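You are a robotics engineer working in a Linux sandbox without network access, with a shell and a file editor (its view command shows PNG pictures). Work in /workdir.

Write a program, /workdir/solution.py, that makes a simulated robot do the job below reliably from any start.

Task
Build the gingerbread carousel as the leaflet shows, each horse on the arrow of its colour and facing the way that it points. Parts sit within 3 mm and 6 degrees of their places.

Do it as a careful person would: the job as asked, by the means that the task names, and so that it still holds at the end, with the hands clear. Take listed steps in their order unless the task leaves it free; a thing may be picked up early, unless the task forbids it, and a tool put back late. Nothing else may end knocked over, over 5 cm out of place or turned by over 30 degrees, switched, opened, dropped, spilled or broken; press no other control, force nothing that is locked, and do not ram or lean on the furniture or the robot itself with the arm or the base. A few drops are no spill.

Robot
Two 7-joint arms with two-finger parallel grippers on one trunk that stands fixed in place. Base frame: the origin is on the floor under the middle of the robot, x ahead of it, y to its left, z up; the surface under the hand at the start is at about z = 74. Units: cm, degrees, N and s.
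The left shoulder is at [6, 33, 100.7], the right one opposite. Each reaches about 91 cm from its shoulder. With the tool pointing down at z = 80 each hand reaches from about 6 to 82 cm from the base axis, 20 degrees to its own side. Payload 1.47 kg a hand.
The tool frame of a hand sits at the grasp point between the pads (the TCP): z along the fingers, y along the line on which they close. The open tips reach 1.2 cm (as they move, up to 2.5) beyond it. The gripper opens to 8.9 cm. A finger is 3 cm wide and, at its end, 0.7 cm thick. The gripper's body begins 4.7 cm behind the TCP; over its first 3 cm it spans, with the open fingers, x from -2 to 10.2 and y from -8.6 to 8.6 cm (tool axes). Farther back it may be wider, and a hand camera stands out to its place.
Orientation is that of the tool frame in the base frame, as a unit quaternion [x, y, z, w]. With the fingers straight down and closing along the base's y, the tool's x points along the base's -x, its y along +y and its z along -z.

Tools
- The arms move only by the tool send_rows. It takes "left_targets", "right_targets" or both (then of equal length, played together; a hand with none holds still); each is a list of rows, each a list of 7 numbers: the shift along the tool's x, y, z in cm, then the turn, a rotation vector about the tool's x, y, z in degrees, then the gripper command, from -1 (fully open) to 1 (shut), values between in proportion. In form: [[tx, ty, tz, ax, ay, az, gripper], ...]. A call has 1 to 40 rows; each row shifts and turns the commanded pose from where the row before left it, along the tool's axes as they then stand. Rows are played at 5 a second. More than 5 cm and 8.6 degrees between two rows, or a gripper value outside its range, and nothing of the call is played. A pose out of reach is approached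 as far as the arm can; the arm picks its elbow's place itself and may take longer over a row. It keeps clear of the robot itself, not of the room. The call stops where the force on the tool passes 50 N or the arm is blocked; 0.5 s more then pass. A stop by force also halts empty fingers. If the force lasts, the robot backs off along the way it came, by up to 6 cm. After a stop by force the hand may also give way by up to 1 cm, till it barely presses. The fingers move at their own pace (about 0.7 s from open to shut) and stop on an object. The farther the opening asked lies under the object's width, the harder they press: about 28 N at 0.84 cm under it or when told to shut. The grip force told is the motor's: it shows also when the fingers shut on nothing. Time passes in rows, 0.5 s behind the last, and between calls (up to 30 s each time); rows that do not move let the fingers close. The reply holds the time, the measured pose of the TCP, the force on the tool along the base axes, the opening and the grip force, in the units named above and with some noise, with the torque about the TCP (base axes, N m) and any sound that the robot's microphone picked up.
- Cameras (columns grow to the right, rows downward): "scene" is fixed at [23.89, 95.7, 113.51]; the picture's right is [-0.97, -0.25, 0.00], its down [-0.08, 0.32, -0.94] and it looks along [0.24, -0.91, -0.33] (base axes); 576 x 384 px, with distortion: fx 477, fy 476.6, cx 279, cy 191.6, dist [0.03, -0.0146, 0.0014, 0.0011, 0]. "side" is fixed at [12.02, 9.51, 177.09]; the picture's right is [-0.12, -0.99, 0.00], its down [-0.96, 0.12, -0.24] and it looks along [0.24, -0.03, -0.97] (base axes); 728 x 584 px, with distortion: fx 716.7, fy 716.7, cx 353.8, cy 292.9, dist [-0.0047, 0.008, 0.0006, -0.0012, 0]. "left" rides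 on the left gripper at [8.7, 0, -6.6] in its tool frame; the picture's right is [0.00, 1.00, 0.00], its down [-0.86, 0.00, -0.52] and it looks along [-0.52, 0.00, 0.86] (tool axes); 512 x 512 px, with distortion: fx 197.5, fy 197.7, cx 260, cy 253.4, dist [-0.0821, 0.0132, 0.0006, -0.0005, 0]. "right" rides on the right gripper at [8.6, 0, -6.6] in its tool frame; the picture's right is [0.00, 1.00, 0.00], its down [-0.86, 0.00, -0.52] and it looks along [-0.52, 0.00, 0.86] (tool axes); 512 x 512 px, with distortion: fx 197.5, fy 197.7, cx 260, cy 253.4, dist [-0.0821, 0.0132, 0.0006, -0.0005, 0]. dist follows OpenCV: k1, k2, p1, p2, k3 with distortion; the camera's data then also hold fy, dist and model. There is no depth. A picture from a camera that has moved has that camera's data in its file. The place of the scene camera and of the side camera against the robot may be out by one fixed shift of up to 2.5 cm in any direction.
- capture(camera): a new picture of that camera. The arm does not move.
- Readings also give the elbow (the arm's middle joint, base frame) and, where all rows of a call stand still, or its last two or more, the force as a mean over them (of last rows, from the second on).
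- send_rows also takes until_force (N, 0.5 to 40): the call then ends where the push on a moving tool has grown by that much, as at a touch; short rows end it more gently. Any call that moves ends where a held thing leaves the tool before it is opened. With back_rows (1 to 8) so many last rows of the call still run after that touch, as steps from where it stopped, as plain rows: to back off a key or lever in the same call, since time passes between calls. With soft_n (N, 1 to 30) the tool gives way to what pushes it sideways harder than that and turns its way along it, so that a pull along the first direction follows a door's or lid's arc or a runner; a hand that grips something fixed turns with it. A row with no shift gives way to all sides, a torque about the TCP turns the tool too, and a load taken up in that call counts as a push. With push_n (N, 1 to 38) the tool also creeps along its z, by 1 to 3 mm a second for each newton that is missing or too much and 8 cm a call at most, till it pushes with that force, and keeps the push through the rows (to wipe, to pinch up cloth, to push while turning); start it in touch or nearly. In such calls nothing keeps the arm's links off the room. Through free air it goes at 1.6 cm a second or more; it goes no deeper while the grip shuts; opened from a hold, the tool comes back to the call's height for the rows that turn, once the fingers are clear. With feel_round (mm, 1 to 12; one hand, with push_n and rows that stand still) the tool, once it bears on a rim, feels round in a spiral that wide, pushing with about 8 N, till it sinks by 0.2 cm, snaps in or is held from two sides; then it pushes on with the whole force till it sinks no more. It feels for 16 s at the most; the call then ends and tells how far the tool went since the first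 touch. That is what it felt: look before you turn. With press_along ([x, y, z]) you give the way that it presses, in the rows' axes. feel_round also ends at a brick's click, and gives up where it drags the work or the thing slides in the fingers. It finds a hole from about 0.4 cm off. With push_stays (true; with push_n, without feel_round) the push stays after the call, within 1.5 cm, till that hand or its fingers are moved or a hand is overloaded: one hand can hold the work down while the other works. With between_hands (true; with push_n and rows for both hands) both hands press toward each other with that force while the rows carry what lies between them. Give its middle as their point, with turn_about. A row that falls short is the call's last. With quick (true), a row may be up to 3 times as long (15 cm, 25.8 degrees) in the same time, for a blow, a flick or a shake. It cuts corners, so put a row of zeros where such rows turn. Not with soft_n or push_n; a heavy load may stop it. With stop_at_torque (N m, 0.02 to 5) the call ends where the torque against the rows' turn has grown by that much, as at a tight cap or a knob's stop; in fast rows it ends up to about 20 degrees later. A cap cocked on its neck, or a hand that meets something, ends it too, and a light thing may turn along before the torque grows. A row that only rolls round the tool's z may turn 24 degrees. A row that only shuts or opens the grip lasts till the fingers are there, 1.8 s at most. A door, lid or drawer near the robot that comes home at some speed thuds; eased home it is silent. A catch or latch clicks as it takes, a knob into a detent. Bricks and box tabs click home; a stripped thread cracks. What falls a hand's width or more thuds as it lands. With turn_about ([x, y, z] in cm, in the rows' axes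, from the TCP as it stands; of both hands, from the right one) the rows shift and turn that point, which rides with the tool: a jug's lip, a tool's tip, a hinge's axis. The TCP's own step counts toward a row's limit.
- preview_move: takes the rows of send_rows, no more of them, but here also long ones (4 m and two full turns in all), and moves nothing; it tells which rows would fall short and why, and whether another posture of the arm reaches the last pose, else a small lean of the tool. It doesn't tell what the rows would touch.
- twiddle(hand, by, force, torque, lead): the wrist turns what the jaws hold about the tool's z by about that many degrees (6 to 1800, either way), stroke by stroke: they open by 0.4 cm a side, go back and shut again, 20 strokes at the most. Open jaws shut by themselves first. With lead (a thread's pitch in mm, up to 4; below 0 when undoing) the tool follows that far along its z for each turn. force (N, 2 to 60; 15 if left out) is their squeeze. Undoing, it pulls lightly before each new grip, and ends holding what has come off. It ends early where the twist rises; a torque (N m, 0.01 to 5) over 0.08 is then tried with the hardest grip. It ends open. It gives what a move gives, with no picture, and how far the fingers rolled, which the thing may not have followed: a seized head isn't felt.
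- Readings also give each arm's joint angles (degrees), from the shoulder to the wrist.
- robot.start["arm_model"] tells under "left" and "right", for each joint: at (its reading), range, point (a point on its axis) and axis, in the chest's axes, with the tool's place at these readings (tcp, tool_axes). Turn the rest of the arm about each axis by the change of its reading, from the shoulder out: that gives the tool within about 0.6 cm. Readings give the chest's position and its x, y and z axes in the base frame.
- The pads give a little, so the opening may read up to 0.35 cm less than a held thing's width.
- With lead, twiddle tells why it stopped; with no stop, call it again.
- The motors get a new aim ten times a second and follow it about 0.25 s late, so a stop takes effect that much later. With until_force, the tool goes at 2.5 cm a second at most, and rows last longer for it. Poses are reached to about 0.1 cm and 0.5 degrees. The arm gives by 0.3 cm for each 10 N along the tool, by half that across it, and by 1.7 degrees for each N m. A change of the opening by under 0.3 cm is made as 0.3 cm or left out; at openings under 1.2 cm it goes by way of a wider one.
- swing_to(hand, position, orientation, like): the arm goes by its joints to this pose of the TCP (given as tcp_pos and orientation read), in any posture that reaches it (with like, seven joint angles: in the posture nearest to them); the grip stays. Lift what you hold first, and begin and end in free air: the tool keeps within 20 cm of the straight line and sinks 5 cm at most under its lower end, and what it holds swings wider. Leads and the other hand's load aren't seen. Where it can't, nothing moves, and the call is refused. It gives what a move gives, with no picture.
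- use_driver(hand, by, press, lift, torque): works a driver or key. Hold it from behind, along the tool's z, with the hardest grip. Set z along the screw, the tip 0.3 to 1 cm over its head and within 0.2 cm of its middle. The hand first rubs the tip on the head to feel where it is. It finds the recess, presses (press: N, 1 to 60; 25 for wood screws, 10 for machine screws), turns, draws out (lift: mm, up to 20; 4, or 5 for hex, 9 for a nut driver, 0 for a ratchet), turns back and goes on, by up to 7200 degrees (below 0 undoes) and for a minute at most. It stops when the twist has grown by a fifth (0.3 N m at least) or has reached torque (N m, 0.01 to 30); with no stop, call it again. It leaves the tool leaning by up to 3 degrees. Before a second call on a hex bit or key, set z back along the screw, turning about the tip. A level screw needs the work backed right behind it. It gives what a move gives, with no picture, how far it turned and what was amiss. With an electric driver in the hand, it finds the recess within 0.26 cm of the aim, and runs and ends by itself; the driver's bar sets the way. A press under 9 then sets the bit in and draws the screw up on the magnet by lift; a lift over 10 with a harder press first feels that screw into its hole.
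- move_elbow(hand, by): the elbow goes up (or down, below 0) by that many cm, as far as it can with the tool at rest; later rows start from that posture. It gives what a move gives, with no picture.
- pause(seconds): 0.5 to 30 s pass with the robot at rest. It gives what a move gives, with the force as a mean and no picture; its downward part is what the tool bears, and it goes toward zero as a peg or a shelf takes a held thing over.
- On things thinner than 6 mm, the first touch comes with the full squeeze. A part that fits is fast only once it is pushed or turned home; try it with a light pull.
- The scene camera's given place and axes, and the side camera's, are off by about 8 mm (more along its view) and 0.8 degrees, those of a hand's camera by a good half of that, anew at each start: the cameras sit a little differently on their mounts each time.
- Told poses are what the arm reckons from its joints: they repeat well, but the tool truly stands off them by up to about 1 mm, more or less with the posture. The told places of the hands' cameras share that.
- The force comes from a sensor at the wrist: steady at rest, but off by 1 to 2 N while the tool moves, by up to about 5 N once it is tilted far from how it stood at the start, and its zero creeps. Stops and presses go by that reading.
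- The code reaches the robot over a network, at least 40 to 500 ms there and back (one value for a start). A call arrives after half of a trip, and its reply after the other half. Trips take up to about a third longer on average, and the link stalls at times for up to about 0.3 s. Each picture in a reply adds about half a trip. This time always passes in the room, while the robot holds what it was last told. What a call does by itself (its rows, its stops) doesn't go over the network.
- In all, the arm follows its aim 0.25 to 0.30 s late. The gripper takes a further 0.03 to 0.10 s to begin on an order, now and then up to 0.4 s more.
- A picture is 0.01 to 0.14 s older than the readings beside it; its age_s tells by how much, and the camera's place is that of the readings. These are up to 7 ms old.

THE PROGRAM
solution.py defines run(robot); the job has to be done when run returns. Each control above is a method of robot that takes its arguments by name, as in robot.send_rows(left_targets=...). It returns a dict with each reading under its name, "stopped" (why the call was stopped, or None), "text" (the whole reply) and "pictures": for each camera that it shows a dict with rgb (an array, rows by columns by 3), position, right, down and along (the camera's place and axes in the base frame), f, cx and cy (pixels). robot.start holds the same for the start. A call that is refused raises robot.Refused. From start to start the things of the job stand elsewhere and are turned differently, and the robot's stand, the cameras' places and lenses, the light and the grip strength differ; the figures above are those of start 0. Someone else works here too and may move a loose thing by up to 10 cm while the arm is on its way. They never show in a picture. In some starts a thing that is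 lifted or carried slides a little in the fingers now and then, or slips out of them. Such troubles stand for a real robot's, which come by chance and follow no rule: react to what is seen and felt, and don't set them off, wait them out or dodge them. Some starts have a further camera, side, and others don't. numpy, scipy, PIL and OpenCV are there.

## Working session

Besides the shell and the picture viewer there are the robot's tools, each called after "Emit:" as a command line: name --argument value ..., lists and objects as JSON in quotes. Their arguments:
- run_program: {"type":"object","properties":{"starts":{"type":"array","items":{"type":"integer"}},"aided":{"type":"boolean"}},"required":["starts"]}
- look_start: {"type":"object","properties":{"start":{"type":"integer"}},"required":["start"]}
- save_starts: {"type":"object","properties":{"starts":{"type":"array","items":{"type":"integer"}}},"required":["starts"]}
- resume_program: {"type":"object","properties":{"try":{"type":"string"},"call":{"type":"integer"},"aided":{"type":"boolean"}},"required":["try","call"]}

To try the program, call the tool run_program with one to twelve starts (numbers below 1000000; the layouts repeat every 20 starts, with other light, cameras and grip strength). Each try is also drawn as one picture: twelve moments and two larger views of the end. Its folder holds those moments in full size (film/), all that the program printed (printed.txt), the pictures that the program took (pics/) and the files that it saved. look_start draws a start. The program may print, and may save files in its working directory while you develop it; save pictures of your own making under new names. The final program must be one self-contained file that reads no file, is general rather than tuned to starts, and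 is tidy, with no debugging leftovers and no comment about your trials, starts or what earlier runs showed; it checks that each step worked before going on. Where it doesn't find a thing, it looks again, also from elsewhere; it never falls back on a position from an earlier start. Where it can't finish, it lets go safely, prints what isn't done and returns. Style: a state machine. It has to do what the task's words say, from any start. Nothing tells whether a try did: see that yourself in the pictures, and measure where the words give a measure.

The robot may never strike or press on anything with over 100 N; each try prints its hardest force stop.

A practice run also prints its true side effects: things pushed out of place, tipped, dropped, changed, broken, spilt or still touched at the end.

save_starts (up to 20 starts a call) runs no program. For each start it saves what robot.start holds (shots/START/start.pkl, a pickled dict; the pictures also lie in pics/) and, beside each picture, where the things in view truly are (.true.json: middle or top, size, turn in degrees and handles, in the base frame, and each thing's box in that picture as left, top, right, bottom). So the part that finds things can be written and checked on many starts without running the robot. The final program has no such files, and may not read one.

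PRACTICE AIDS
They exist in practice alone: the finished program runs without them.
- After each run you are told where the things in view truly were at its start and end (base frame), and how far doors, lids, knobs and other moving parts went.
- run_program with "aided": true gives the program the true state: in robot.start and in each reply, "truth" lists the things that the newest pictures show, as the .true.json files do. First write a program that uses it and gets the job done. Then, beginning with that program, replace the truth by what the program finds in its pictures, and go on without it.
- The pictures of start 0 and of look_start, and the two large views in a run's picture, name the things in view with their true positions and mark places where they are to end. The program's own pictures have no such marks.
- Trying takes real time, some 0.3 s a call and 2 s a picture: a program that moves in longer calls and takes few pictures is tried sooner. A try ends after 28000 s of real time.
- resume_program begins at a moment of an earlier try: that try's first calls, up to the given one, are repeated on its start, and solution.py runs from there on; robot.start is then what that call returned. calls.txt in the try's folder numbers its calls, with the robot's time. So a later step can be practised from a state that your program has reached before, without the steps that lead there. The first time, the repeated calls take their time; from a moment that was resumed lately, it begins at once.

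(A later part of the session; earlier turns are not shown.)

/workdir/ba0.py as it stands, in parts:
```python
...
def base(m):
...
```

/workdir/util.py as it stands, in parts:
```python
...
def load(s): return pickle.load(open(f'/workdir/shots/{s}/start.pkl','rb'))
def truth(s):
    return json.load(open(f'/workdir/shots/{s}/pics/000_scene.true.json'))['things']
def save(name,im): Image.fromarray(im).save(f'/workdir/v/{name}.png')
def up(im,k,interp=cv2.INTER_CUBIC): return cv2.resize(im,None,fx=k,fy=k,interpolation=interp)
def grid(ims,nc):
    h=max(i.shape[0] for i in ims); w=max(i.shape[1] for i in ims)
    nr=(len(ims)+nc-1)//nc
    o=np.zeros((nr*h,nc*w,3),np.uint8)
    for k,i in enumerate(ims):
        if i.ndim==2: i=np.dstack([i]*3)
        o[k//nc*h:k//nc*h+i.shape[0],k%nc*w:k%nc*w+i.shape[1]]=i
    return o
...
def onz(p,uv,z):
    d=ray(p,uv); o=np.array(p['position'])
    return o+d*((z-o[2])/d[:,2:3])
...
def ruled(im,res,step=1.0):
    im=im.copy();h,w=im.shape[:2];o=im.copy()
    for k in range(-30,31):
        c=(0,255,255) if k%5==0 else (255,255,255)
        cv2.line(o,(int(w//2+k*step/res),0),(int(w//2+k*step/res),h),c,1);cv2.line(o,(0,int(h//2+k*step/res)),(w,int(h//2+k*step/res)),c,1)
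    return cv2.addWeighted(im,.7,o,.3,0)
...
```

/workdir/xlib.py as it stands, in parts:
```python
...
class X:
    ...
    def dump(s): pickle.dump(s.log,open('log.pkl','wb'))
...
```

View /workdir/v/b.png

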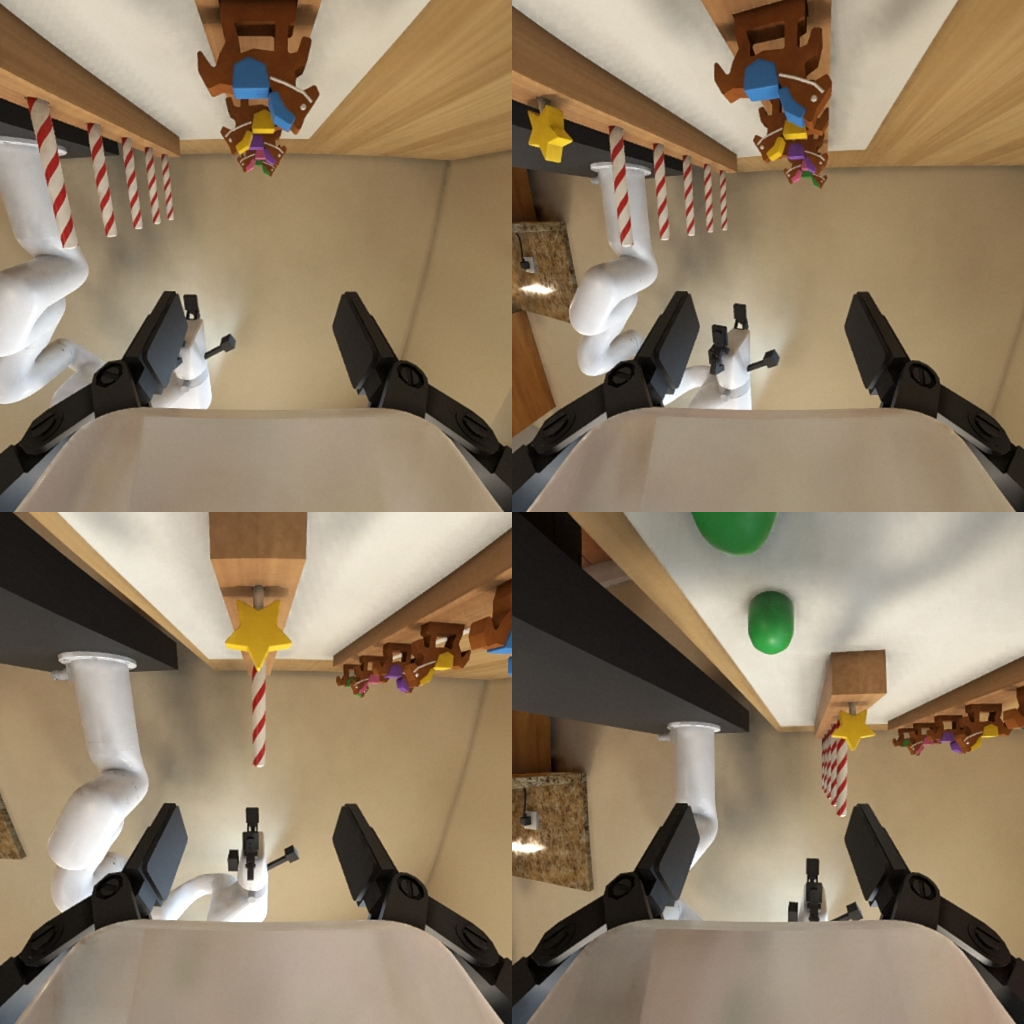

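View /workdir/v/c.png

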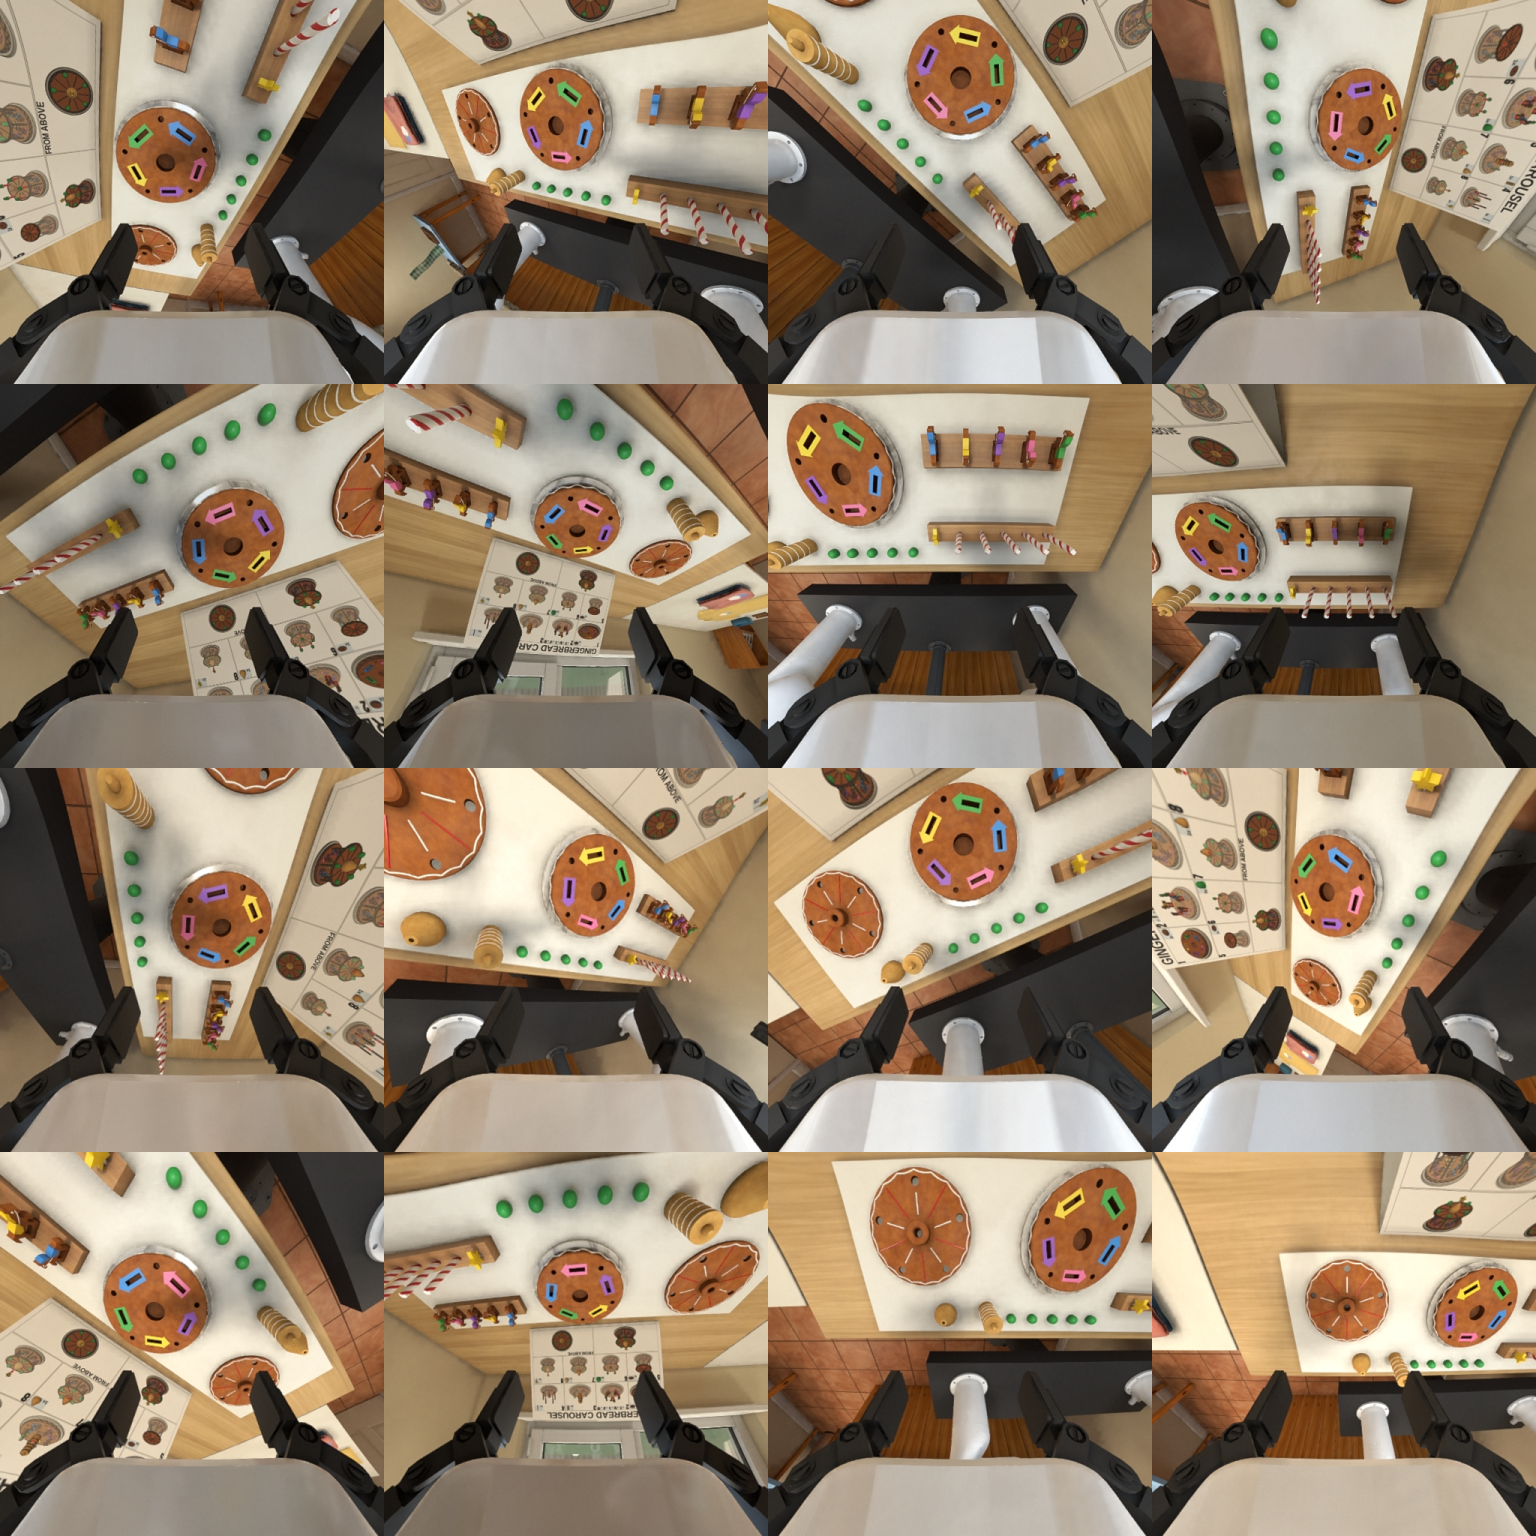

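```bash
mkdir -p /workdir/src && cd /workdir && cat > src/a_head.py <<'E'
"""Builds the gingerbread carousel.

Each hand camera is first calibrated on the carousel's base. Every part is then found by its
colours, measured by fitting a solid model to the edges in the pictures, gripped lightly, measured
again in the fingers and lowered into its seat under a force guard. Units: cm, degrees, N.
"""
import cv2
import numpy as np
from scipy.ndimage import gaussian_filter1d, map_coordinates
from scipy.optimize import least_squares
from scipy.spatial import ConvexHull
from scipy.spatial.transform import Rotation


# ---------------------------------------------------------------------------------- geometry

def pose(place=(0, 0, 0), rotation=None):
    """A 4 x 4 rigid transform."""
    T = np.eye(4)
    T[:3, 3] = place
    if rotation is not None:
        T[:3, :3] = rotation.as_matrix()
    return T


def turn(axes, *angles):
    return pose(rotation=Rotation.from_euler(axes, angles if len(angles) > 1 else angles[0], degrees=True))


def upright(place, yaw=0.0):
    return pose(place) @ turn('z', yaw)


def pointing_down(place, yaw, pitch=0.0, roll=0.0):
    """A tool pose with the fingers down and the camera's side toward yaw."""
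    return upright(place, yaw) @ turn('XYX', 180, -pitch, roll)


def step(six):
    """The transform of a shift (cm) and a rotation vector (degrees)."""
    return pose(six[:3], Rotation.from_rotvec(six[3:], degrees=True))


def unstep(T):
    return np.r_[T[:3, 3], Rotation.from_matrix(T[:3, :3]).as_rotvec(degrees=True)]


def inverse(T):
    return np.linalg.inv(T)


def apply(T, points):
    return np.asarray(points, float) @ T[:3, :3].T + T[:3, 3]


def shifted(T, by):
    return pose(by) @ T


def raised(T, by):
    return shifted(T, (0, 0, by))


def yaw_of(T):
    return np.degrees(np.arctan2(T[1, 0], T[0, 0]))


def tilt_of(T):
    return np.degrees(np.arccos(min(1.0, abs(T[2, 2]))))


def wrap(angle):
    return (angle + 180) % 360 - 180


def apart(A, B):
    """The level distance between two poses."""
    return np.linalg.norm(A[:2, 3] - B[:2, 3])


def unit(vectors):
    return vectors / np.linalg.norm(vectors, axis=-1, keepdims=True)


def lattice(*axes):
    return np.stack(np.meshgrid(*axes, indexing='ij'), -1).reshape(-1, len(axes))


def span(reach, pitch):
    count = int(round(reach / pitch))
    return np.arange(-count, count + 1) * pitch


class Solid:
    """A convex piece of a model. Its colour may be None (any); a mute piece only hides others."""

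    def __init__(self, colour, points, mute=False):
        hull = ConvexHull(points)
        facet, corner = np.nonzero(hull.neighbors > np.arange(len(hull.neighbors))[:, None])
        self.colour, self.mute = colour, mute
        self.points = hull.points[hull.vertices]
        self.centre = self.points.mean(0)
        self.radius = np.linalg.norm(self.points - self.centre, axis=1).max()
        self.facets = hull.equations
        self.planes = np.unique(hull.equations.round(6), axis=0)
        self.sides = np.c_[facet, hull.neighbors[facet, corner]]
        self.ends = hull.points[hull.simplices[facet[:, None], (corner[:, None] + [1, 2]) % 3]]

    def outline(self, eye, spacing):
        """Points along the silhouette seen from eye, and the outward directions across the view."""
        facing = self.facets[:, :3] @ eye + self.facets[:, 3] > 0
        ends = self.ends[facing[self.sides[:, 0]] != facing[self.sides[:, 1]]]
        if not len(ends):
            return np.zeros((0, 3)), np.zeros((0, 3))
        across = np.cross(ends[:, 1] - ends[:, 0], unit(ends.mean(1) - eye))
        lengths = np.linalg.norm(across, axis=1)
        total = np.cumsum(lengths)
        marks = np.arange(spacing / 2, total[-1], spacing)
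        which = np.searchsorted(total, marks)
        share = ((total[which] - marks) / lengths[which])[:, None]
        points = ends[which, 0] * share + ends[which, 1] * (1 - share)
        outward = unit(across[which])
        return points, outward * np.sign(np.sum(outward * (points - self.centre), 1))[:, None]

    def ranges(self, eye, rays):
        """How far each ray from eye runs till it meets the piece (inf if it misses)."""
        ranges = np.full(len(rays), np.inf)
        near = np.linalg.norm(np.cross(rays, self.centre - eye), axis=1) < self.radius
        slope = rays[near] @ self.planes[:, :3].T + 1e-12
        crossing = -(self.planes[:, :3] @ eye + self.planes[:, 3]) / slope
        enter = np.where(slope < 0, crossing, 0).max(1, initial=0)
        leave = np.where(slope > 0, crossing, np.inf).min(1)
        ranges[near] = np.where(enter < leave, enter, np.inf)
        return ranges


def lathe(profile, at=(0, 0), sides=32):
    """The corners of a body of revolution with the given (radius, height) profile."""
    angles = (np.arange(sides) + 0.5) * 2 * np.pi / sides
    return [(at[0] + r * np.cos(a), at[1] + r * np.sin(a), z) for r, z in profile for a in angles]


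def disc(radius, low, high, at=(0, 0), sides=32):
    return lathe([(radius, low), (radius, high)], at, sides)


def slab(outline, thickness):
    """The corners of an upright plate with the given (x, z) outline."""
    return [(x, y, z) for x, z in outline for y in (-thickness / 2, thickness / 2)]


def box(xs, ys, zs):
    return lattice(xs, ys, zs)


E
cat > src/c_vision.py <<'E'
# ------------------------------------------------------------------------------------ vision

# Hue (middle, half width) and the least and greatest saturation of each colour.
COLOURS = {
    'brown': (21, 7, 0.60, 1.1), 'tan': (34, 6, 0.55, 0.9), 'yellow': (51, 13, 0.45, 1.1),
    'green': (120, 35, 0.30, 1.1), 'blue': (210, 25, 0.30, 1.1), 'purple': (283, 26, 0.25, 1.1),
    'pink': (339, 20, 0.25, 0.68), 'red': (0, 12, 0.50, 1.1), 'white': (0, 360, -1, 0.30),
}


def ramp(values, width):
    return np.clip(0.5 + values / width, 0, 1)


class View:
    """One picture. mount is the camera's true pose against the one that the robot tells."""

    def __init__(self, picture, mount):
        axes = np.c_[picture['right'], picture['down'], picture['along']]
        self.told = pose(picture['position'], Rotation.from_matrix(axes))
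        self.pose = self.told @ mount
        self.focal = np.array([picture['f'], picture.get('fy', picture['f'])])
        self.middle = np.array([picture['cx'], picture['cy']])
        self.distortion = picture.get('dist', np.zeros(5))
        self.rgb = np.asarray(picture['rgb'], np.float32)
        self.masks = {}

    @property
    def eye(self):
        return self.pose[:3, 3]

    def project(self, points):
        local = (points - self.eye) @ self.pose[:3, :3]
        x, y = np.moveaxis(local[..., :2] / np.maximum(local[..., 2:], 1e-3), -1, 0)
        k1, k2, p1, p2, k3 = self.distortion
        r = np.minimum(x * x + y * y, 5.0)
        gain = 1 + r * (k1 + r * (k2 + r * k3))
        bent = np.stack([x * gain + 2 * p1 * x * y + p2 * (r + 2 * x * x),
                         y * gain + 2 * p2 * x * y + p1 * (r + 2 * y * y)], -1)
        return bent * self.focal + self.middle

    def shows(self, pixels, margin=4):
        return np.all((pixels > margin) & (pixels < np.array(self.rgb.shape[1::-1]) - 1 - margin), -1)

    def mask(self, colour):
        """How well each pixel has the colour, from 0 to 1."""
        if colour not in self.masks:
            hsv = cv2.cvtColor(cv2.GaussianBlur(self.rgb, (0, 0), 0.6) / 255, cv2.COLOR_RGB2HSV)
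            hue, saturation, value = np.moveaxis(hsv, -1, 0)
            if colour == 'dark':
                mask = ramp(0.27 - value, 0.2)
            elif colour == 'candy':
                mask = np.maximum(self.mask('red'), self.mask('white'))
            else:
                middle, half, least, most = COLOURS[colour]
                mask = (ramp(half - abs(wrap(hue - middle)), 0.5 * half) * ramp(saturation - least, 0.12)
                        * ramp(most - saturation, 0.12) * ramp(value - (0.25 if colour == 'white' else 0.08), 0.08))
            self.masks[colour] = mask.astype(np.float32)
        return self.masks[colour]

    def match(self, colours, pixels):
        """How well pixels[i] (any shape) have colours[i]; 0.5 where the colour is None."""
        result = np.full(pixels.shape[:-1], 0.5)
        for colour in set(colours) - {None}:
            rows = colours == colour
            result[rows] = sample(self.mask(colour), pixels[rows])
        return result


def sample(image, pixels):
    return map_coordinates(image, [pixels[..., 1], pixels[..., 0]], order=1)


def first_hit(model, eye, rays):
    """For each ray, the index of the first piece of the model that it meets (-1: none), and how far."""
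    ranges = np.array([piece.ranges(eye, rays) for piece in model] + [np.full(len(rays), 1e6)])
    index = ranges.argmin(0)
    return np.where(index == len(model), -1, index), ranges.min(0)


class Contour:
    """The edges of a model that a view should show, in the model's frame.

    others lists further (model, pose) pairs that may stand in the way.
    """

    def __init__(self, view, model, T, others=(), spacing=2.0):
        eye = apply(inverse(T), view.eye)
        self.view, self.pixel = view, np.linalg.norm(eye - model[0].centre) / view.focal[0]
        lines = [(i, *piece.outline(eye, spacing * self.pixel)) for i, piece in enumerate(model) if not piece.mute]
        owner = np.concatenate([np.full(len(points), i) for i, points, _ in lines])
        points, outward = (np.vstack([line[k] for line in lines]) for k in (1, 2))
        colours = np.array([piece.colour for piece in model] + ['none'], object)
        depth = np.linalg.norm(points - eye, axis=1)
        inner, _ = first_hit(model, eye, unit(points - 0.7 * self.pixel * outward - eye))
        keep = (inner == owner) & view.shows(view.project(apply(T, points)))
        probes = unit(points + 1.5 * self.pixel * outward - eye)
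        outer, outer_depth = first_hit(model, eye, probes)
        keep &= (colours[outer] != colours[owner]) & (outer_depth > depth - 1.0)
        for other, U in others:
            for side in (-2, 2):
                rays = unit(apply(inverse(U) @ T, points + side * self.pixel * outward) - apply(inverse(U), view.eye))
                keep &= first_hit(other, apply(inverse(U), view.eye), rays)[1] > depth - 0.3
        self.points, self.outward, self.colours = points[keep], outward[keep], colours[owner][keep]

    def contrast(self, poses, margin=1.5):
        """For each pose, the sum over the edges of how much more of their colour lies inside than outside."""
        sides = self.points[:, None] + np.array([-1, 1])[:, None] * margin * self.pixel * self.outward[:, None]
        world = np.einsum('nsj,pij->nsp i'.replace(' ', ''), sides, poses[:, :3, :3]) + poses[:, :3, 3]
        match = self.view.match(self.colours, self.view.project(world))
        return (match[:, 0] - match[:, 1]).sum(0)

    def seek(self, T, reach):
        """Finds the picture's edge near each point, within reach pixels along the normal."""
        view = self.view
        start = view.project(apply(T, self.points))
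        tangent = np.cross(self.outward, unit(self.points - apply(inverse(T), view.eye)))
        along = unit(view.project(apply(T, self.points + 0.01 * tangent)) - start)
        self.normal = along[:, ::-1] * [1, -1]
        self.normal *= np.sign(np.sum(self.normal * (view.project(apply(T, self.points + 0.01 * self.outward)) - start), 1))[:, None]
        offsets = span(reach + 2, 0.25)
        line = start[:, None] + offsets[:, None] * self.normal[:, None]
        strip = line[:, :, None] + np.array([-0.8, 0, 0.8])[:, None] * along[:, None, None]
        rgb = np.stack([sample(view.rgb[..., c], strip) for c in range(3)], -1)
        across = gaussian_filter1d(rgb.mean(2), 2.4, axis=1, order=1, mode='nearest') * 4
        sideways = gaussian_filter1d(rgb[:, :, 2] - rgb[:, :, 0], 2.4, axis=1, mode='nearest') / 1.6
        strength = np.linalg.norm(across, axis=2)
        match = view.match(self.colours, line)
        merit = (strength - np.linalg.norm(sideways, axis=2))[:, 6:-6]
        merit *= (0.3 + match[:, :-12]) * (1.3 - match[:, 12:]) * np.exp(-0.5 * (offsets[6:-6] / (reach + 0.5)) ** 2)
        before, peak, after = strength[:, 5:-7], strength[:, 6:-6], strength[:, 7:-5]
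        merit *= (peak >= before) & (peak >= after)
        best = np.arange(len(merit)), merit.argmax(1)
        a, b, c = before[best], peak[best], after[best]
        offset = offsets[6:-6][best[1]] + 0.25 * np.clip((a - c) / (2 * (a - 2 * b + c) - 1e-9), -1, 1)
        self.found = start + offset[:, None] * self.normal
        self.weight = np.clip(merit[best] / 8, 0, 1) * (b > 3)

    def errors(self, T):
        return np.sum((self.view.project(apply(T, self.points)) - self.found) * self.normal, 1)


class Fit:
    """A pose of a model, refined till its edges lie on those of the views.

    slack gives, in the model's axes, how far (cm, degrees) the truth may lie from the guess;
    0 holds that freedom fixed. support is the share of the model's edges that were met.
    """

    def __init__(self, views, model, guess, slack, others=(), start=None, reaches=(3, 2, 1.5)):
        slack = np.asarray(slack, float)
        free = np.flatnonzero(slack)
        change = np.zeros(6) if start is None else unstep(inverse(guess) @ start) * (slack > 0)
        for reach in reaches:
            contours = [Contour(view, model, guess @ step(change), others) for view in views]
            for contour in contours:
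                contour.seek(guess @ step(change), reach)
            weight = np.concatenate([contour.weight for contour in contours])

            def errors(six):
                return np.concatenate([contour.errors(guess @ step(six)) for contour in contours])

            for scale in (reach / 2, reach / 3, reach / 4, reach / 4):
                error = errors(change)
                slope = np.array([errors(change + 0.01 * np.eye(6)[k]) - error for k in free]).T / 0.01
                trust = weight / (1 + (error / scale) ** 2) / PIXEL_NOISE ** 2
                self.information = slope.T @ (slope * trust[:, None]) + np.diag(slack[free] ** -2)
                change[free] -= np.linalg.solve(self.information, slope.T @ (trust * error) + change[free] / slack[free] ** 2)
        self.pose, self.change, self.contours = guess @ step(change), change, contours
        self.count = len(weight)
        self.support = np.sum(np.sqrt(weight) * (abs(errors(change)) < 0.7)) / max(self.count, 12)


PIXEL_NOISE = 0.6


def best_pose(views, model, guess, changes, others=(), margin=1.5):
    """The one of guess @ step(change) whose outline best parts the model's colours, and its score (1 at most)."""
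    changes = np.asarray(changes, float)
    moves = np.tile(np.eye(4), (len(changes), 1, 1))
    moves[:, :3, :3], moves[:, :3, 3] = Rotation.from_rotvec(changes[:, 3:], degrees=True).as_matrix(), changes[:, :3]
    poses = guess @ moves
    contours = [Contour(view, model, guess, others, spacing=3.0) for view in views]
    scores = sum(contour.contrast(poses, margin) for contour in contours)
    return poses[scores.argmax()], scores.max() / max(10, sum(len(contour.points) for contour in contours))


def level_changes(reach, pitch, yaws=(0,)):
    return lattice(span(reach, pitch), span(reach, pitch), [0], [0], [0], yaws)


def calibrate(views, base):
    """The camera's mount and the base's pose that explain where each view sees the base.

    Each view comes with the base's pose as fitted in that view alone.
    """
    def errors(x):
        mount, T = step(x[:6]), upright(x[6:9], x[9])
        rows = [x[:6] / [0.5, 0.5, 0.5, 0.5, 0.5, 0.5]]
        for view, fit in views:
            seen = view.told @ mount @ inverse(view.pose) @ fit.pose
            spread = np.linalg.inv(fit.information) + np.diag([0.03] * 3 + [0.06] * 3) ** 2
            rows.append(np.linalg.solve(np.linalg.cholesky(spread), unstep(inverse(seen) @ T)))
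        return np.concatenate(rows)

    result = least_squares(errors, np.r_[np.zeros(6), base[:3, 3], yaw_of(base)], loss='soft_l1', f_scale=2.0)
    return step(result.x[:6]), upright(result.x[6:9], result.x[9]), np.sqrt(np.mean(result.fun[6:] ** 2))


E
cat > src/b_models.py <<'E'
# ---------------------------------------------------------------------------- the kit's parts

ARROW_COLOURS = ('yellow', 'purple', 'pink', 'blue', 'green')
HOLES = [turn('z', 72 * k) @ pose((7.8, 0, 0)) for k in range(5)]
SLOTS = [turn('z', 72 * k + 36) @ upright((6.4, 0, 0), 90) for k in range(5)]


def base_model(colours):
    """The base, with its origin in the middle of its top."""
    model = [Solid('brown', disc(9.4, -1.5, 0), mute=True), Solid(None, disc(1.84, 0, 0.002))]
    for hole, slot, colour in zip(HOLES, SLOTS, colours):
        head = [(x, y, z) for x, y in ((1.8, -1.5), (1.8, 1.5), (3.22, 0)) for z in (0, 0.066)]
        model += [Solid('dark', disc(0.52, 0, 0.002, hole[:2, 3], 16)),
                  Solid(colour, apply(slot, box((-1.92, 1.8), (-1.11, 1.11), (0, 0.066)))),
                  Solid(colour, apply(slot, head)),
                  Solid('dark', apply(slot, box((-1.53, 1.53), (-0.43, 0.43), (0.066, 0.068))))]
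    return model


E
cat > lib.py <<'E'
import glob,pickle,sys,time
for _f in sorted(glob.glob('/workdir/src/*.py')): exec(compile(open(_f).read(),_f,'exec'))
from util import save,up,grid,load,truth
np.set_printoptions(precision=3,suppress=True,linewidth=200)
def log(r): return pickle.load(open(f'/workdir/runs/{r}/log.pkl','rb'))
def show(fit,k=4,i=0,pad=14,size=None):
    c=fit.contours[i]; uv=c.view.project(apply(fit.pose,c.points))
    if not len(uv): return np.zeros((10,10,3),np.uint8)
    lo=np.maximum(uv.min(0)-pad,0).astype(int); hi=(uv.max(0)+pad).astype(int)
    if size: k=size/(hi-lo).max()
    im=up(c.view.rgb[lo[1]:hi[1],lo[0]:hi[0]].astype(np.uint8),k)
    e=c.errors(fit.pose)
    for p,w,ee in zip(uv,c.weight,e):
        q=((p-lo+.5)*k-.5)
        cv2.circle(im,(int(round(q[0])),int(round(q[1]))),1,(0,255,0) if w>.2 and abs(ee)<.7 else (0,0,255) if w<=.2 else (255,0,255),-1)
    return im
def flat(view,T,w,h,res):
    u=(np.arange(int(w/res))-int(w/res)//2)*res; v=(np.arange(int(h/res))-int(h/res)//2)*res
    P=apply(T,np.stack(np.broadcast_arrays(u[None,:],-v[:,None],0*u[None,:]),-1))
    uv=view.project(P).astype(np.float32)
    return cv2.remap(view.rgb,uv[...,0],uv[...,1],cv2.INTER_CUBIC).clip(0,255).astype(np.uint8)
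E
cat > t.py <<'E'
from lib import *
M=base_model(ARROW_COLOURS); cal={}
for s in(0,1,3,19):
  L=log(f'008_start{s}'); t=truth(s)[0]; B=upright(np.array(t['centre'])+[0,0,1.5],t['yaw']+90)
  for h in('right','left'):
    t0=time.time();V=[]
    for p in L:
        if p['cam']!=h or p['tag']not in('cal','over'): continue
        v=View(p,np.eye(4)); T,sc=best_pose([v],M,B,level_changes(1.6,.2),margin=2)
        f=Fit([v],M,T,[1,1,1,2,2,2],reaches=(4,2.5,1.5,1.5)); V.append((v,f)); print(f'{sc:.2f}/{f.support:.2f}/{f.count}',end=' ')
    print()
    for n in(6,8):
        m,T,r=calibrate(V[:n],B); print(s,h,n,unstep(m),T[:3,3],round(yaw_of(T),2),round(r,2),round(time.time()-t0,1))
    cal[s,h]=m,T
    for v,f in V:
        seen=v.told@m@inverse(v.pose)@f.pose; print('    ',unstep(inverse(T)@seen),np.sqrt(np.diag(np.linalg.inv(f.information))))
    if s in(0,1) and h=='left': save('bc'[s],grid([show(f,size=500) for v,f in V[:6]],3))
pickle.dump(cal,open('cal8.pkl','wb'))
E
python t.py
```

```text
0.75/0.95/434 0.77/0.95/387 0.73/0.96/411 0.72/0.94/393 0.77/0.96/447 0.76/0.92/353 0.78/0.94/324 0.77/0.94/257 
0 right 6 [ 0.378 -0.245 -0.523 -0.102  0.137  0.066] [48.228 12.888 78.516] -0.0 0.36 3.9
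0 right 8 [ 0.404 -0.242 -0.502 -0.072  0.099  0.067] [48.233 12.897 78.495] -0.02 0.46 4.2
     [-0.023  0.    -0.004  0.015 -0.059  0.02 ] [0.008 0.012 0.031 0.234 0.243 0.088]
     [ 0.006  0.011 -0.008  0.113  0.059 -0.019] [0.008 0.024 0.038 0.195 0.187 0.101]
     [ 0.013 -0.018  0.016 -0.189 -0.007 -0.009] [0.009 0.01  0.033 0.237 0.231 0.077]
     [ 0.003 -0.02   0.01   0.089  0.08   0.016] [0.022 0.007 0.037 0.203 0.194 0.099]
     [-0.013  0.009  0.022 -0.005  0.084 -0.013] [0.012 0.008 0.029 0.216 0.204 0.08 ]
     [-0.008 -0.022 -0.001 -0.184  0.144 -0.051] [0.036 0.02  0.05  0.207 0.197 0.129]
     [ 0.009  0.02  -0.005  0.007  0.156  0.077] [0.009 0.029 0.041 0.165 0.154 0.096]
     [-0.037  0.114 -0.089  0.094  0.046 -0.031] [0.024 0.067 0.068 0.201 0.18  0.154]
0.69/0.95/441 0.66/0.93/391 0.70/0.96/404 0.69/0.94/386 0.64/0.95/448 0.67/0.92/354 0.77/0.94/326 0.67/0.92/269 
0 left 6 [-0.019  0.239 -0.391 -0.004  0.161 -0.173] [48.058 13.149 78.41 ] 0.09 0.87 3.1
0 left 8 [ 0.038  0.261 -0.337  0.094 -0.005 -0.112] [48.057 13.12  78.379] -0.02 0.95 3.3
     [ 0.016  0.038  0.032  0.418  0.207 -0.001] [0.009 0.01  0.031 0.238 0.254 0.085]
     [-0.055 -0.002 -0.025  0.34   0.069  0.018] [0.01  0.022 0.037 0.199 0.204 0.102]
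     [-0.004  0.035  0.045  0.165  0.276  0.038] [0.011 0.008 0.034 0.232 0.232 0.08 ]
     [ 0.061 -0.004  0.048  0.308 -0.052 -0.022] [0.022 0.012 0.039 0.202 0.202 0.103]
     [ 0.006  0.004 -0.028  0.049  0.139 -0.021] [0.012 0.007 0.029 0.225 0.213 0.082]
     [-0.056  0.019  0.024  0.165  0.463 -0.052] [0.038 0.01  0.049 0.217 0.2   0.133]
     [-0.014 -0.038 -0.003 -0.008  0.163  0.045] [0.009 0.029 0.042 0.169 0.158 0.094]
     [-0.005 -0.083 -0.002 -0.052  0.122  0.036] [0.024 0.065 0.068 0.203 0.189 0.156]
0.41/0.89/430 0.51/0.88/381 0.43/0.92/405 0.37/0.87/390 0.39/0.89/438 0.52/0.83/352 0.55/0.85/319 0.51/0.90/256 
1 right 6 [ 0.454 -0.025 -1.482  0.102 -0.17   0.323] [48.51   1.397 78.485] 0.48 0.64 2.6
1 right 8 [ 0.506 -0.001 -1.461  0.164 -0.322  0.478] [48.525  1.385 78.47 ] 0.27 0.66 2.9
     [ 0.002 -0.032 -0.005  0.15   0.309  0.052] [0.01  0.014 0.039 0.291 0.306 0.113]
     [ 0.006  0.016  0.001  0.044  0.108 -0.064] [0.009 0.029 0.045 0.238 0.236 0.128]
     [-0.014 -0.002  0.056 -0.321  0.275  0.085] [0.012 0.011 0.041 0.287 0.291 0.095]
     [-0.011 -0.01   0.03   0.293  0.247  0.062] [0.028 0.011 0.048 0.243 0.242 0.12 ]
     [0.014 0.002 0.043 0.042 0.301 0.02 ] [0.015 0.009 0.037 0.272 0.257 0.1  ]
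     [-0.065 -0.01   0.054 -0.296  0.431 -0.107] [0.047 0.019 0.061 0.255 0.233 0.157]
     [-0.01   0.002  0.014 -0.072  0.376  0.13 ] [0.01  0.036 0.052 0.204 0.191 0.117]
     [-0.015  0.049 -0.044  0.094  0.088 -0.01 ] [0.03  0.078 0.081 0.243 0.224 0.187]
0.39/0.92/429 0.46/0.89/390 0.46/0.86/410 0.45/0.85/382 0.37/0.87/434 0.46/0.84/350 0.69/0.89/328 0.55/0.88/266 
1 left 6 [ 0.417 -0.545 -1.426 -0.46  -0.348 -0.348] [48.532  1.314 78.398] 0.5 0.75 2.5
1 left 8 [ 0.469 -0.54  -1.4   -0.429 -0.507 -0.226] [48.524  1.286 78.381] 0.3 0.76 2.7
     [-0.022 -0.001  0.028  0.17   0.197  0.018] [0.01  0.015 0.039 0.295 0.302 0.11 ]
     [ 0.032  0.001  0.027  0.096 -0.257 -0.001] [0.009 0.028 0.046 0.253 0.231 0.123]
     [-0.016  0.032  0.02   0.219  0.363  0.067] [0.012 0.011 0.041 0.297 0.295 0.096]
     [ 0.038  0.064 -0.016  0.1   -0.063  0.015] [0.029 0.012 0.048 0.242 0.231 0.126]
     [-0.002 -0.027 -0.005 -0.345 -0.023 -0.041] [0.016 0.009 0.038 0.263 0.249 0.103]
     [-0.057  0.035  0.021 -0.112  0.512 -0.144] [0.05  0.019 0.065 0.248 0.247 0.164]
     [ 0.002 -0.071 -0.063 -0.13   0.076 -0.023] [0.01  0.035 0.051 0.212 0.195 0.117]
     [ 0.007 -0.011  0.031 -0.038 -0.1   -0.09 ] [0.029 0.078 0.08  0.238 0.226 0.185]
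0.76/0.95/451 0.75/0.95/398 0.73/0.96/412 0.75/0.94/403 0.75/0.96/453 0.72/0.93/362 0.81/0.94/334 0.71/0.91/273 
3 right 6 [-0.264  0.229  0.413 -0.255 -0.087  0.356] [43.298 17.074 78.529] -0.58 0.45 2.0
3 right 8 [-0.217  0.228  0.434 -0.227 -0.195  0.42 ] [43.312 17.078 78.504] -0.69 0.52 2.2
     [-0.012 -0.034 -0.026  0.005 -0.118 -0.023] [0.007 0.01  0.03  0.249 0.248 0.084]
     [-0.001 -0.012  0.011  0.074  0.146 -0.002] [0.008 0.022 0.037 0.204 0.188 0.097]
     [-0.006 -0.002  0.036 -0.244  0.084  0.011] [0.009 0.01  0.032 0.218 0.212 0.077]
     [-0.008  0.005  0.015  0.102  0.119  0.013] [0.022 0.008 0.036 0.199 0.184 0.098]
     [ 0.016 -0.005  0.021 -0.119  0.085 -0.003] [0.011 0.009 0.029 0.213 0.203 0.078]
     [-0.019 -0.009  0.035 -0.292  0.124 -0.098] [0.032 0.023 0.051 0.21  0.209 0.128]
     [-0.004  0.028  0.001  0.036  0.164  0.097] [0.009 0.028 0.04  0.157 0.148 0.092]
     [-0.015  0.073 -0.074  0.012  0.11   0.026] [0.023 0.065 0.067 0.201 0.18  0.152]
0.71/0.87/448 0.64/0.85/399 0.74/0.85/408 0.69/0.80/394 0.71/0.86/450 0.60/0.83/361 0.78/0.88/333 0.63/0.89/272 
3 left 6 [ 0.601  0.277  0.331 -0.283  0.045  0.032] [43.247 17.23  78.423] -0.69 0.4 2.4
3 left 8 [ 0.619  0.278  0.333 -0.279  0.004  0.042] [43.246 17.226 78.423] -0.72 0.4 2.5
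     [-0.002 -0.004  0.023  0.083  0.016  0.016] [0.01  0.011 0.035 0.282 0.301 0.102]
     [ 0.003  0.001  0.002  0.077 -0.161  0.039] [0.013 0.023 0.042 0.241 0.241 0.123]
     [-0.001 -0.     0.006 -0.053  0.299  0.001] [0.014 0.009 0.04  0.252 0.257 0.093]
     [-0.003  0.007  0.026  0.045  0.074  0.033] [0.027 0.015 0.046 0.22  0.225 0.119]
     [ 0.004  0.004 -0.013 -0.235 -0.126 -0.016] [0.015 0.008 0.035 0.255 0.244 0.097]
     [-0.027  0.003  0.007 -0.204  0.174 -0.134] [0.043 0.012 0.058 0.253 0.235 0.155]
     [ 0.    -0.021 -0.029 -0.193  0.093 -0.08 ] [0.011 0.032 0.048 0.197 0.179 0.111]
     [ 0.011  0.025  0.029  0.039 -0.084 -0.008] [0.024 0.076 0.078 0.236 0.214 0.178]
0.75/0.96/458 0.72/0.94/404 0.72/0.94/418 0.69/0.95/399 0.71/0.96/463 0.75/0.94/361 0.81/0.94/335 0.74/0.91/272 
19 right 6 [ 0.076  0.255  0.741 -0.329 -0.189 -0.386] [43.359 -7.061 78.513] -0.07 0.45 2.6
19 right 8 [ 0.117  0.266  0.767 -0.276 -0.297 -0.291] [43.371 -7.062 78.493] -0.2 0.59 2.9
     [-0.005  0.01  -0.006 -0.073 -0.049 -0.01 ] [0.008 0.01  0.029 0.23  0.245 0.082]
     [ 0.017 -0.007  0.012  0.142  0.194  0.   ] [0.008 0.021 0.036 0.194 0.192 0.1  ]
     [ 0.007 -0.029  0.014 -0.165  0.049 -0.002] [0.01  0.009 0.031 0.208 0.21  0.077]
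     [ 0.011 -0.02   0.014  0.203 -0.006  0.037] [0.022 0.008 0.037 0.195 0.192 0.096]
     [-0.011  0.005 -0.003  0.088  0.196 -0.017] [0.011 0.007 0.027 0.214 0.198 0.077]
     [-0.046 -0.016  0.032 -0.147  0.21   0.015] [0.034 0.013 0.047 0.216 0.196 0.127]
     [ 0.02   0.022 -0.016 -0.015  0.218  0.112] [0.01  0.028 0.04  0.156 0.147 0.094]
     [-0.049  0.092 -0.045  0.01   0.091  0.031] [0.021 0.065 0.066 0.195 0.177 0.149]
0.73/0.94/441 0.75/0.93/390 0.71/0.94/417 0.74/0.93/394 0.75/0.95/447 0.72/0.92/353 0.76/0.94/323 0.71/0.92/262 
19 left 6 [-0.429 -0.147 -0.346 -0.315  0.403  0.095] [43.352 -7.137 78.383] 0.0 0.49 2.5
19 left 8 [-0.43  -0.145 -0.343 -0.307  0.363  0.192] [43.346 -7.148 78.378] -0.11 0.46 2.7
     [-0.016  0.003  0.031  0.088  0.05  -0.038] [0.008 0.012 0.033 0.256 0.254 0.09 ]
     [ 0.007 -0.002  0.025  0.007 -0.188  0.083] [0.008 0.026 0.042 0.216 0.197 0.104]
     [-0.013  0.013  0.01   0.03   0.288  0.062] [0.01  0.01  0.035 0.245 0.247 0.084]
     [ 0.028  0.008 -0.017  0.106 -0.098  0.042] [0.024 0.008 0.039 0.223 0.21  0.107]
     [ 0.006 -0.011  0.004 -0.142 -0.049 -0.061] [0.013 0.009 0.032 0.238 0.227 0.087]
     [-0.018  0.025 -0.005  0.054  0.225 -0.084] [0.039 0.021 0.055 0.217 0.221 0.137]
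     [-0.003 -0.021 -0.022 -0.043  0.063 -0.019] [0.009 0.031 0.045 0.175 0.161 0.099]
     [ 0.01  -0.007 -0.008 -0.01  -0.031 -0.076] [0.025 0.072 0.074 0.216 0.199 0.164]
```

```bash
cd /workdir && cat > t.py <<'E'
from lib import *
from util import ruled
cal=pickle.load(open('cal8.pkl','rb')); m,B=cal[0,'left']
L=log('008_start0')
def side(p,m,c,yaw=0,w=7,h=7,res=.01): return ruled(flat(View(p,m),upright(c,yaw)@turn('x',90),w,h,res),res,.5)
b=B[:3,3]
save('b',grid([side(L[16],m,b+[3,-17.6+.4,0.6]),side(L[17],m,b+[3,-17.6+.4,0.6]),side(L[18],m,b+[-11.5,-17+.4,1.6]),side(L[19],m,b+[-16.7,-10.4,-2],-10)],2))
E
python t.py
```

```text
(no output)
```

View /workdir/v/b.png

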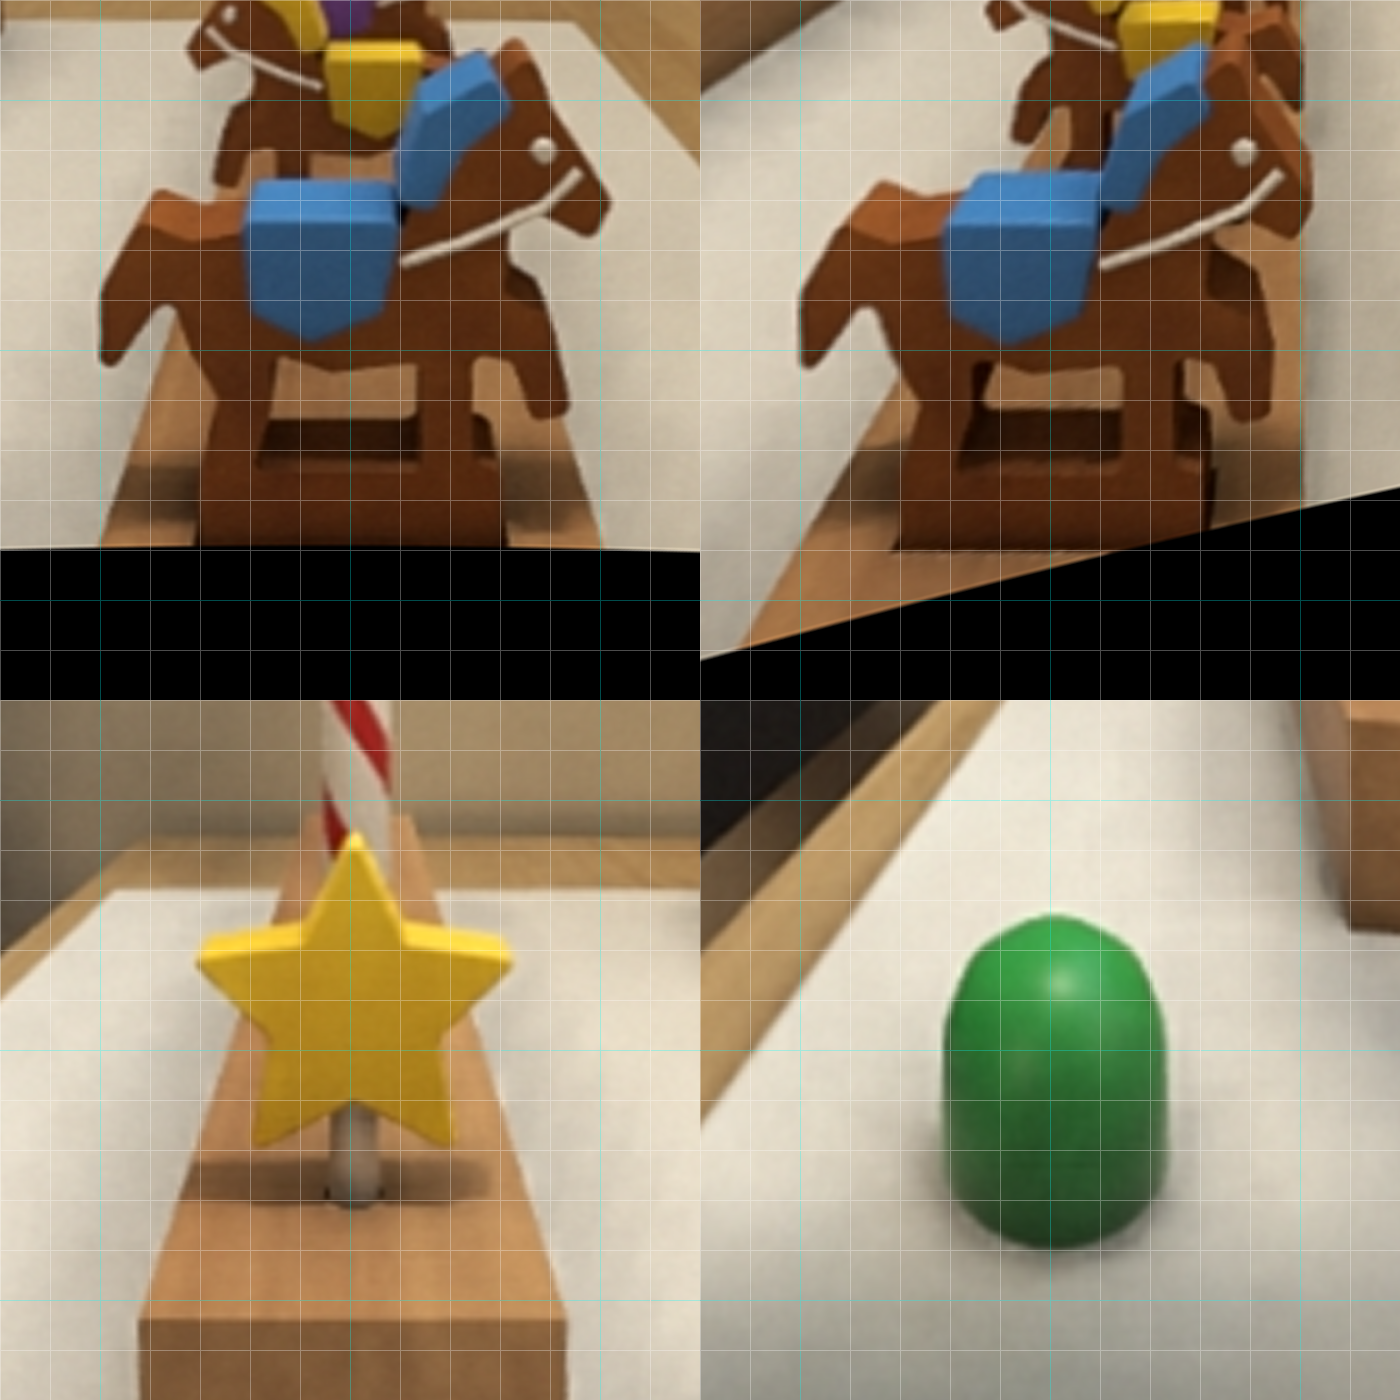

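```bash
cd /workdir && cat > t.py <<'E'
from lib import *
from util import ruled
cal=pickle.load(open('cal8.pkl','rb')); m,B=cal[0,'right'];ml,_=cal[0,'left']
L4=log('004_start0');L5=log('005_start0')
def side(p,m,h,dz,w=7,hh=7,res=.01):
    c=np.array(p['read'][h+'_tcp_pos'])+[0,0,dz]; v=View(p,m); d=c-v.eye; yaw=np.degrees(np.arctan2(d[1],d[0]))-90
    print(p['tag'],d,yaw)
    return ruled(flat(v,upright(c,yaw)@turn('x',90),w,hh,res),res,.5 if res<.015 else 1)
save('b',grid([side(L5[9],m,'left',0),side(L4[28],m,'left',-3,14,14,.02),side(L4[34],m,'left',0,21,21,.03),side(L4[16],m,'left',-1)],2))
save('c',grid([side(L4[4],ml,'right',4,21,21,.03),side(L4[3],ml,'right',4,21,21,.03),side(L4[5],ml,'right',4,21,21,.03),side(L4[3],ml,'right',-3)],2))
E
python t.py
```

```text
cone side [ 0.396 18.491  1.304] -1.2265365722575012
col side [ 0.413 18.48   2.368] -1.2803652072959295
roof side [ 0.424 25.521  2.336] -0.9527606982514243
gum side [ 0.402 18.47  -0.092] -1.2482627772753574
horse [  0.092 -16.416   5.922] -179.68019708358503
horse side [  0.031 -16.476   5.852] -179.89093816180804
horse [  0.031 -16.476   5.832] -179.89066472152078
horse side [  0.031 -16.476  -1.148] -179.89093816180804
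```

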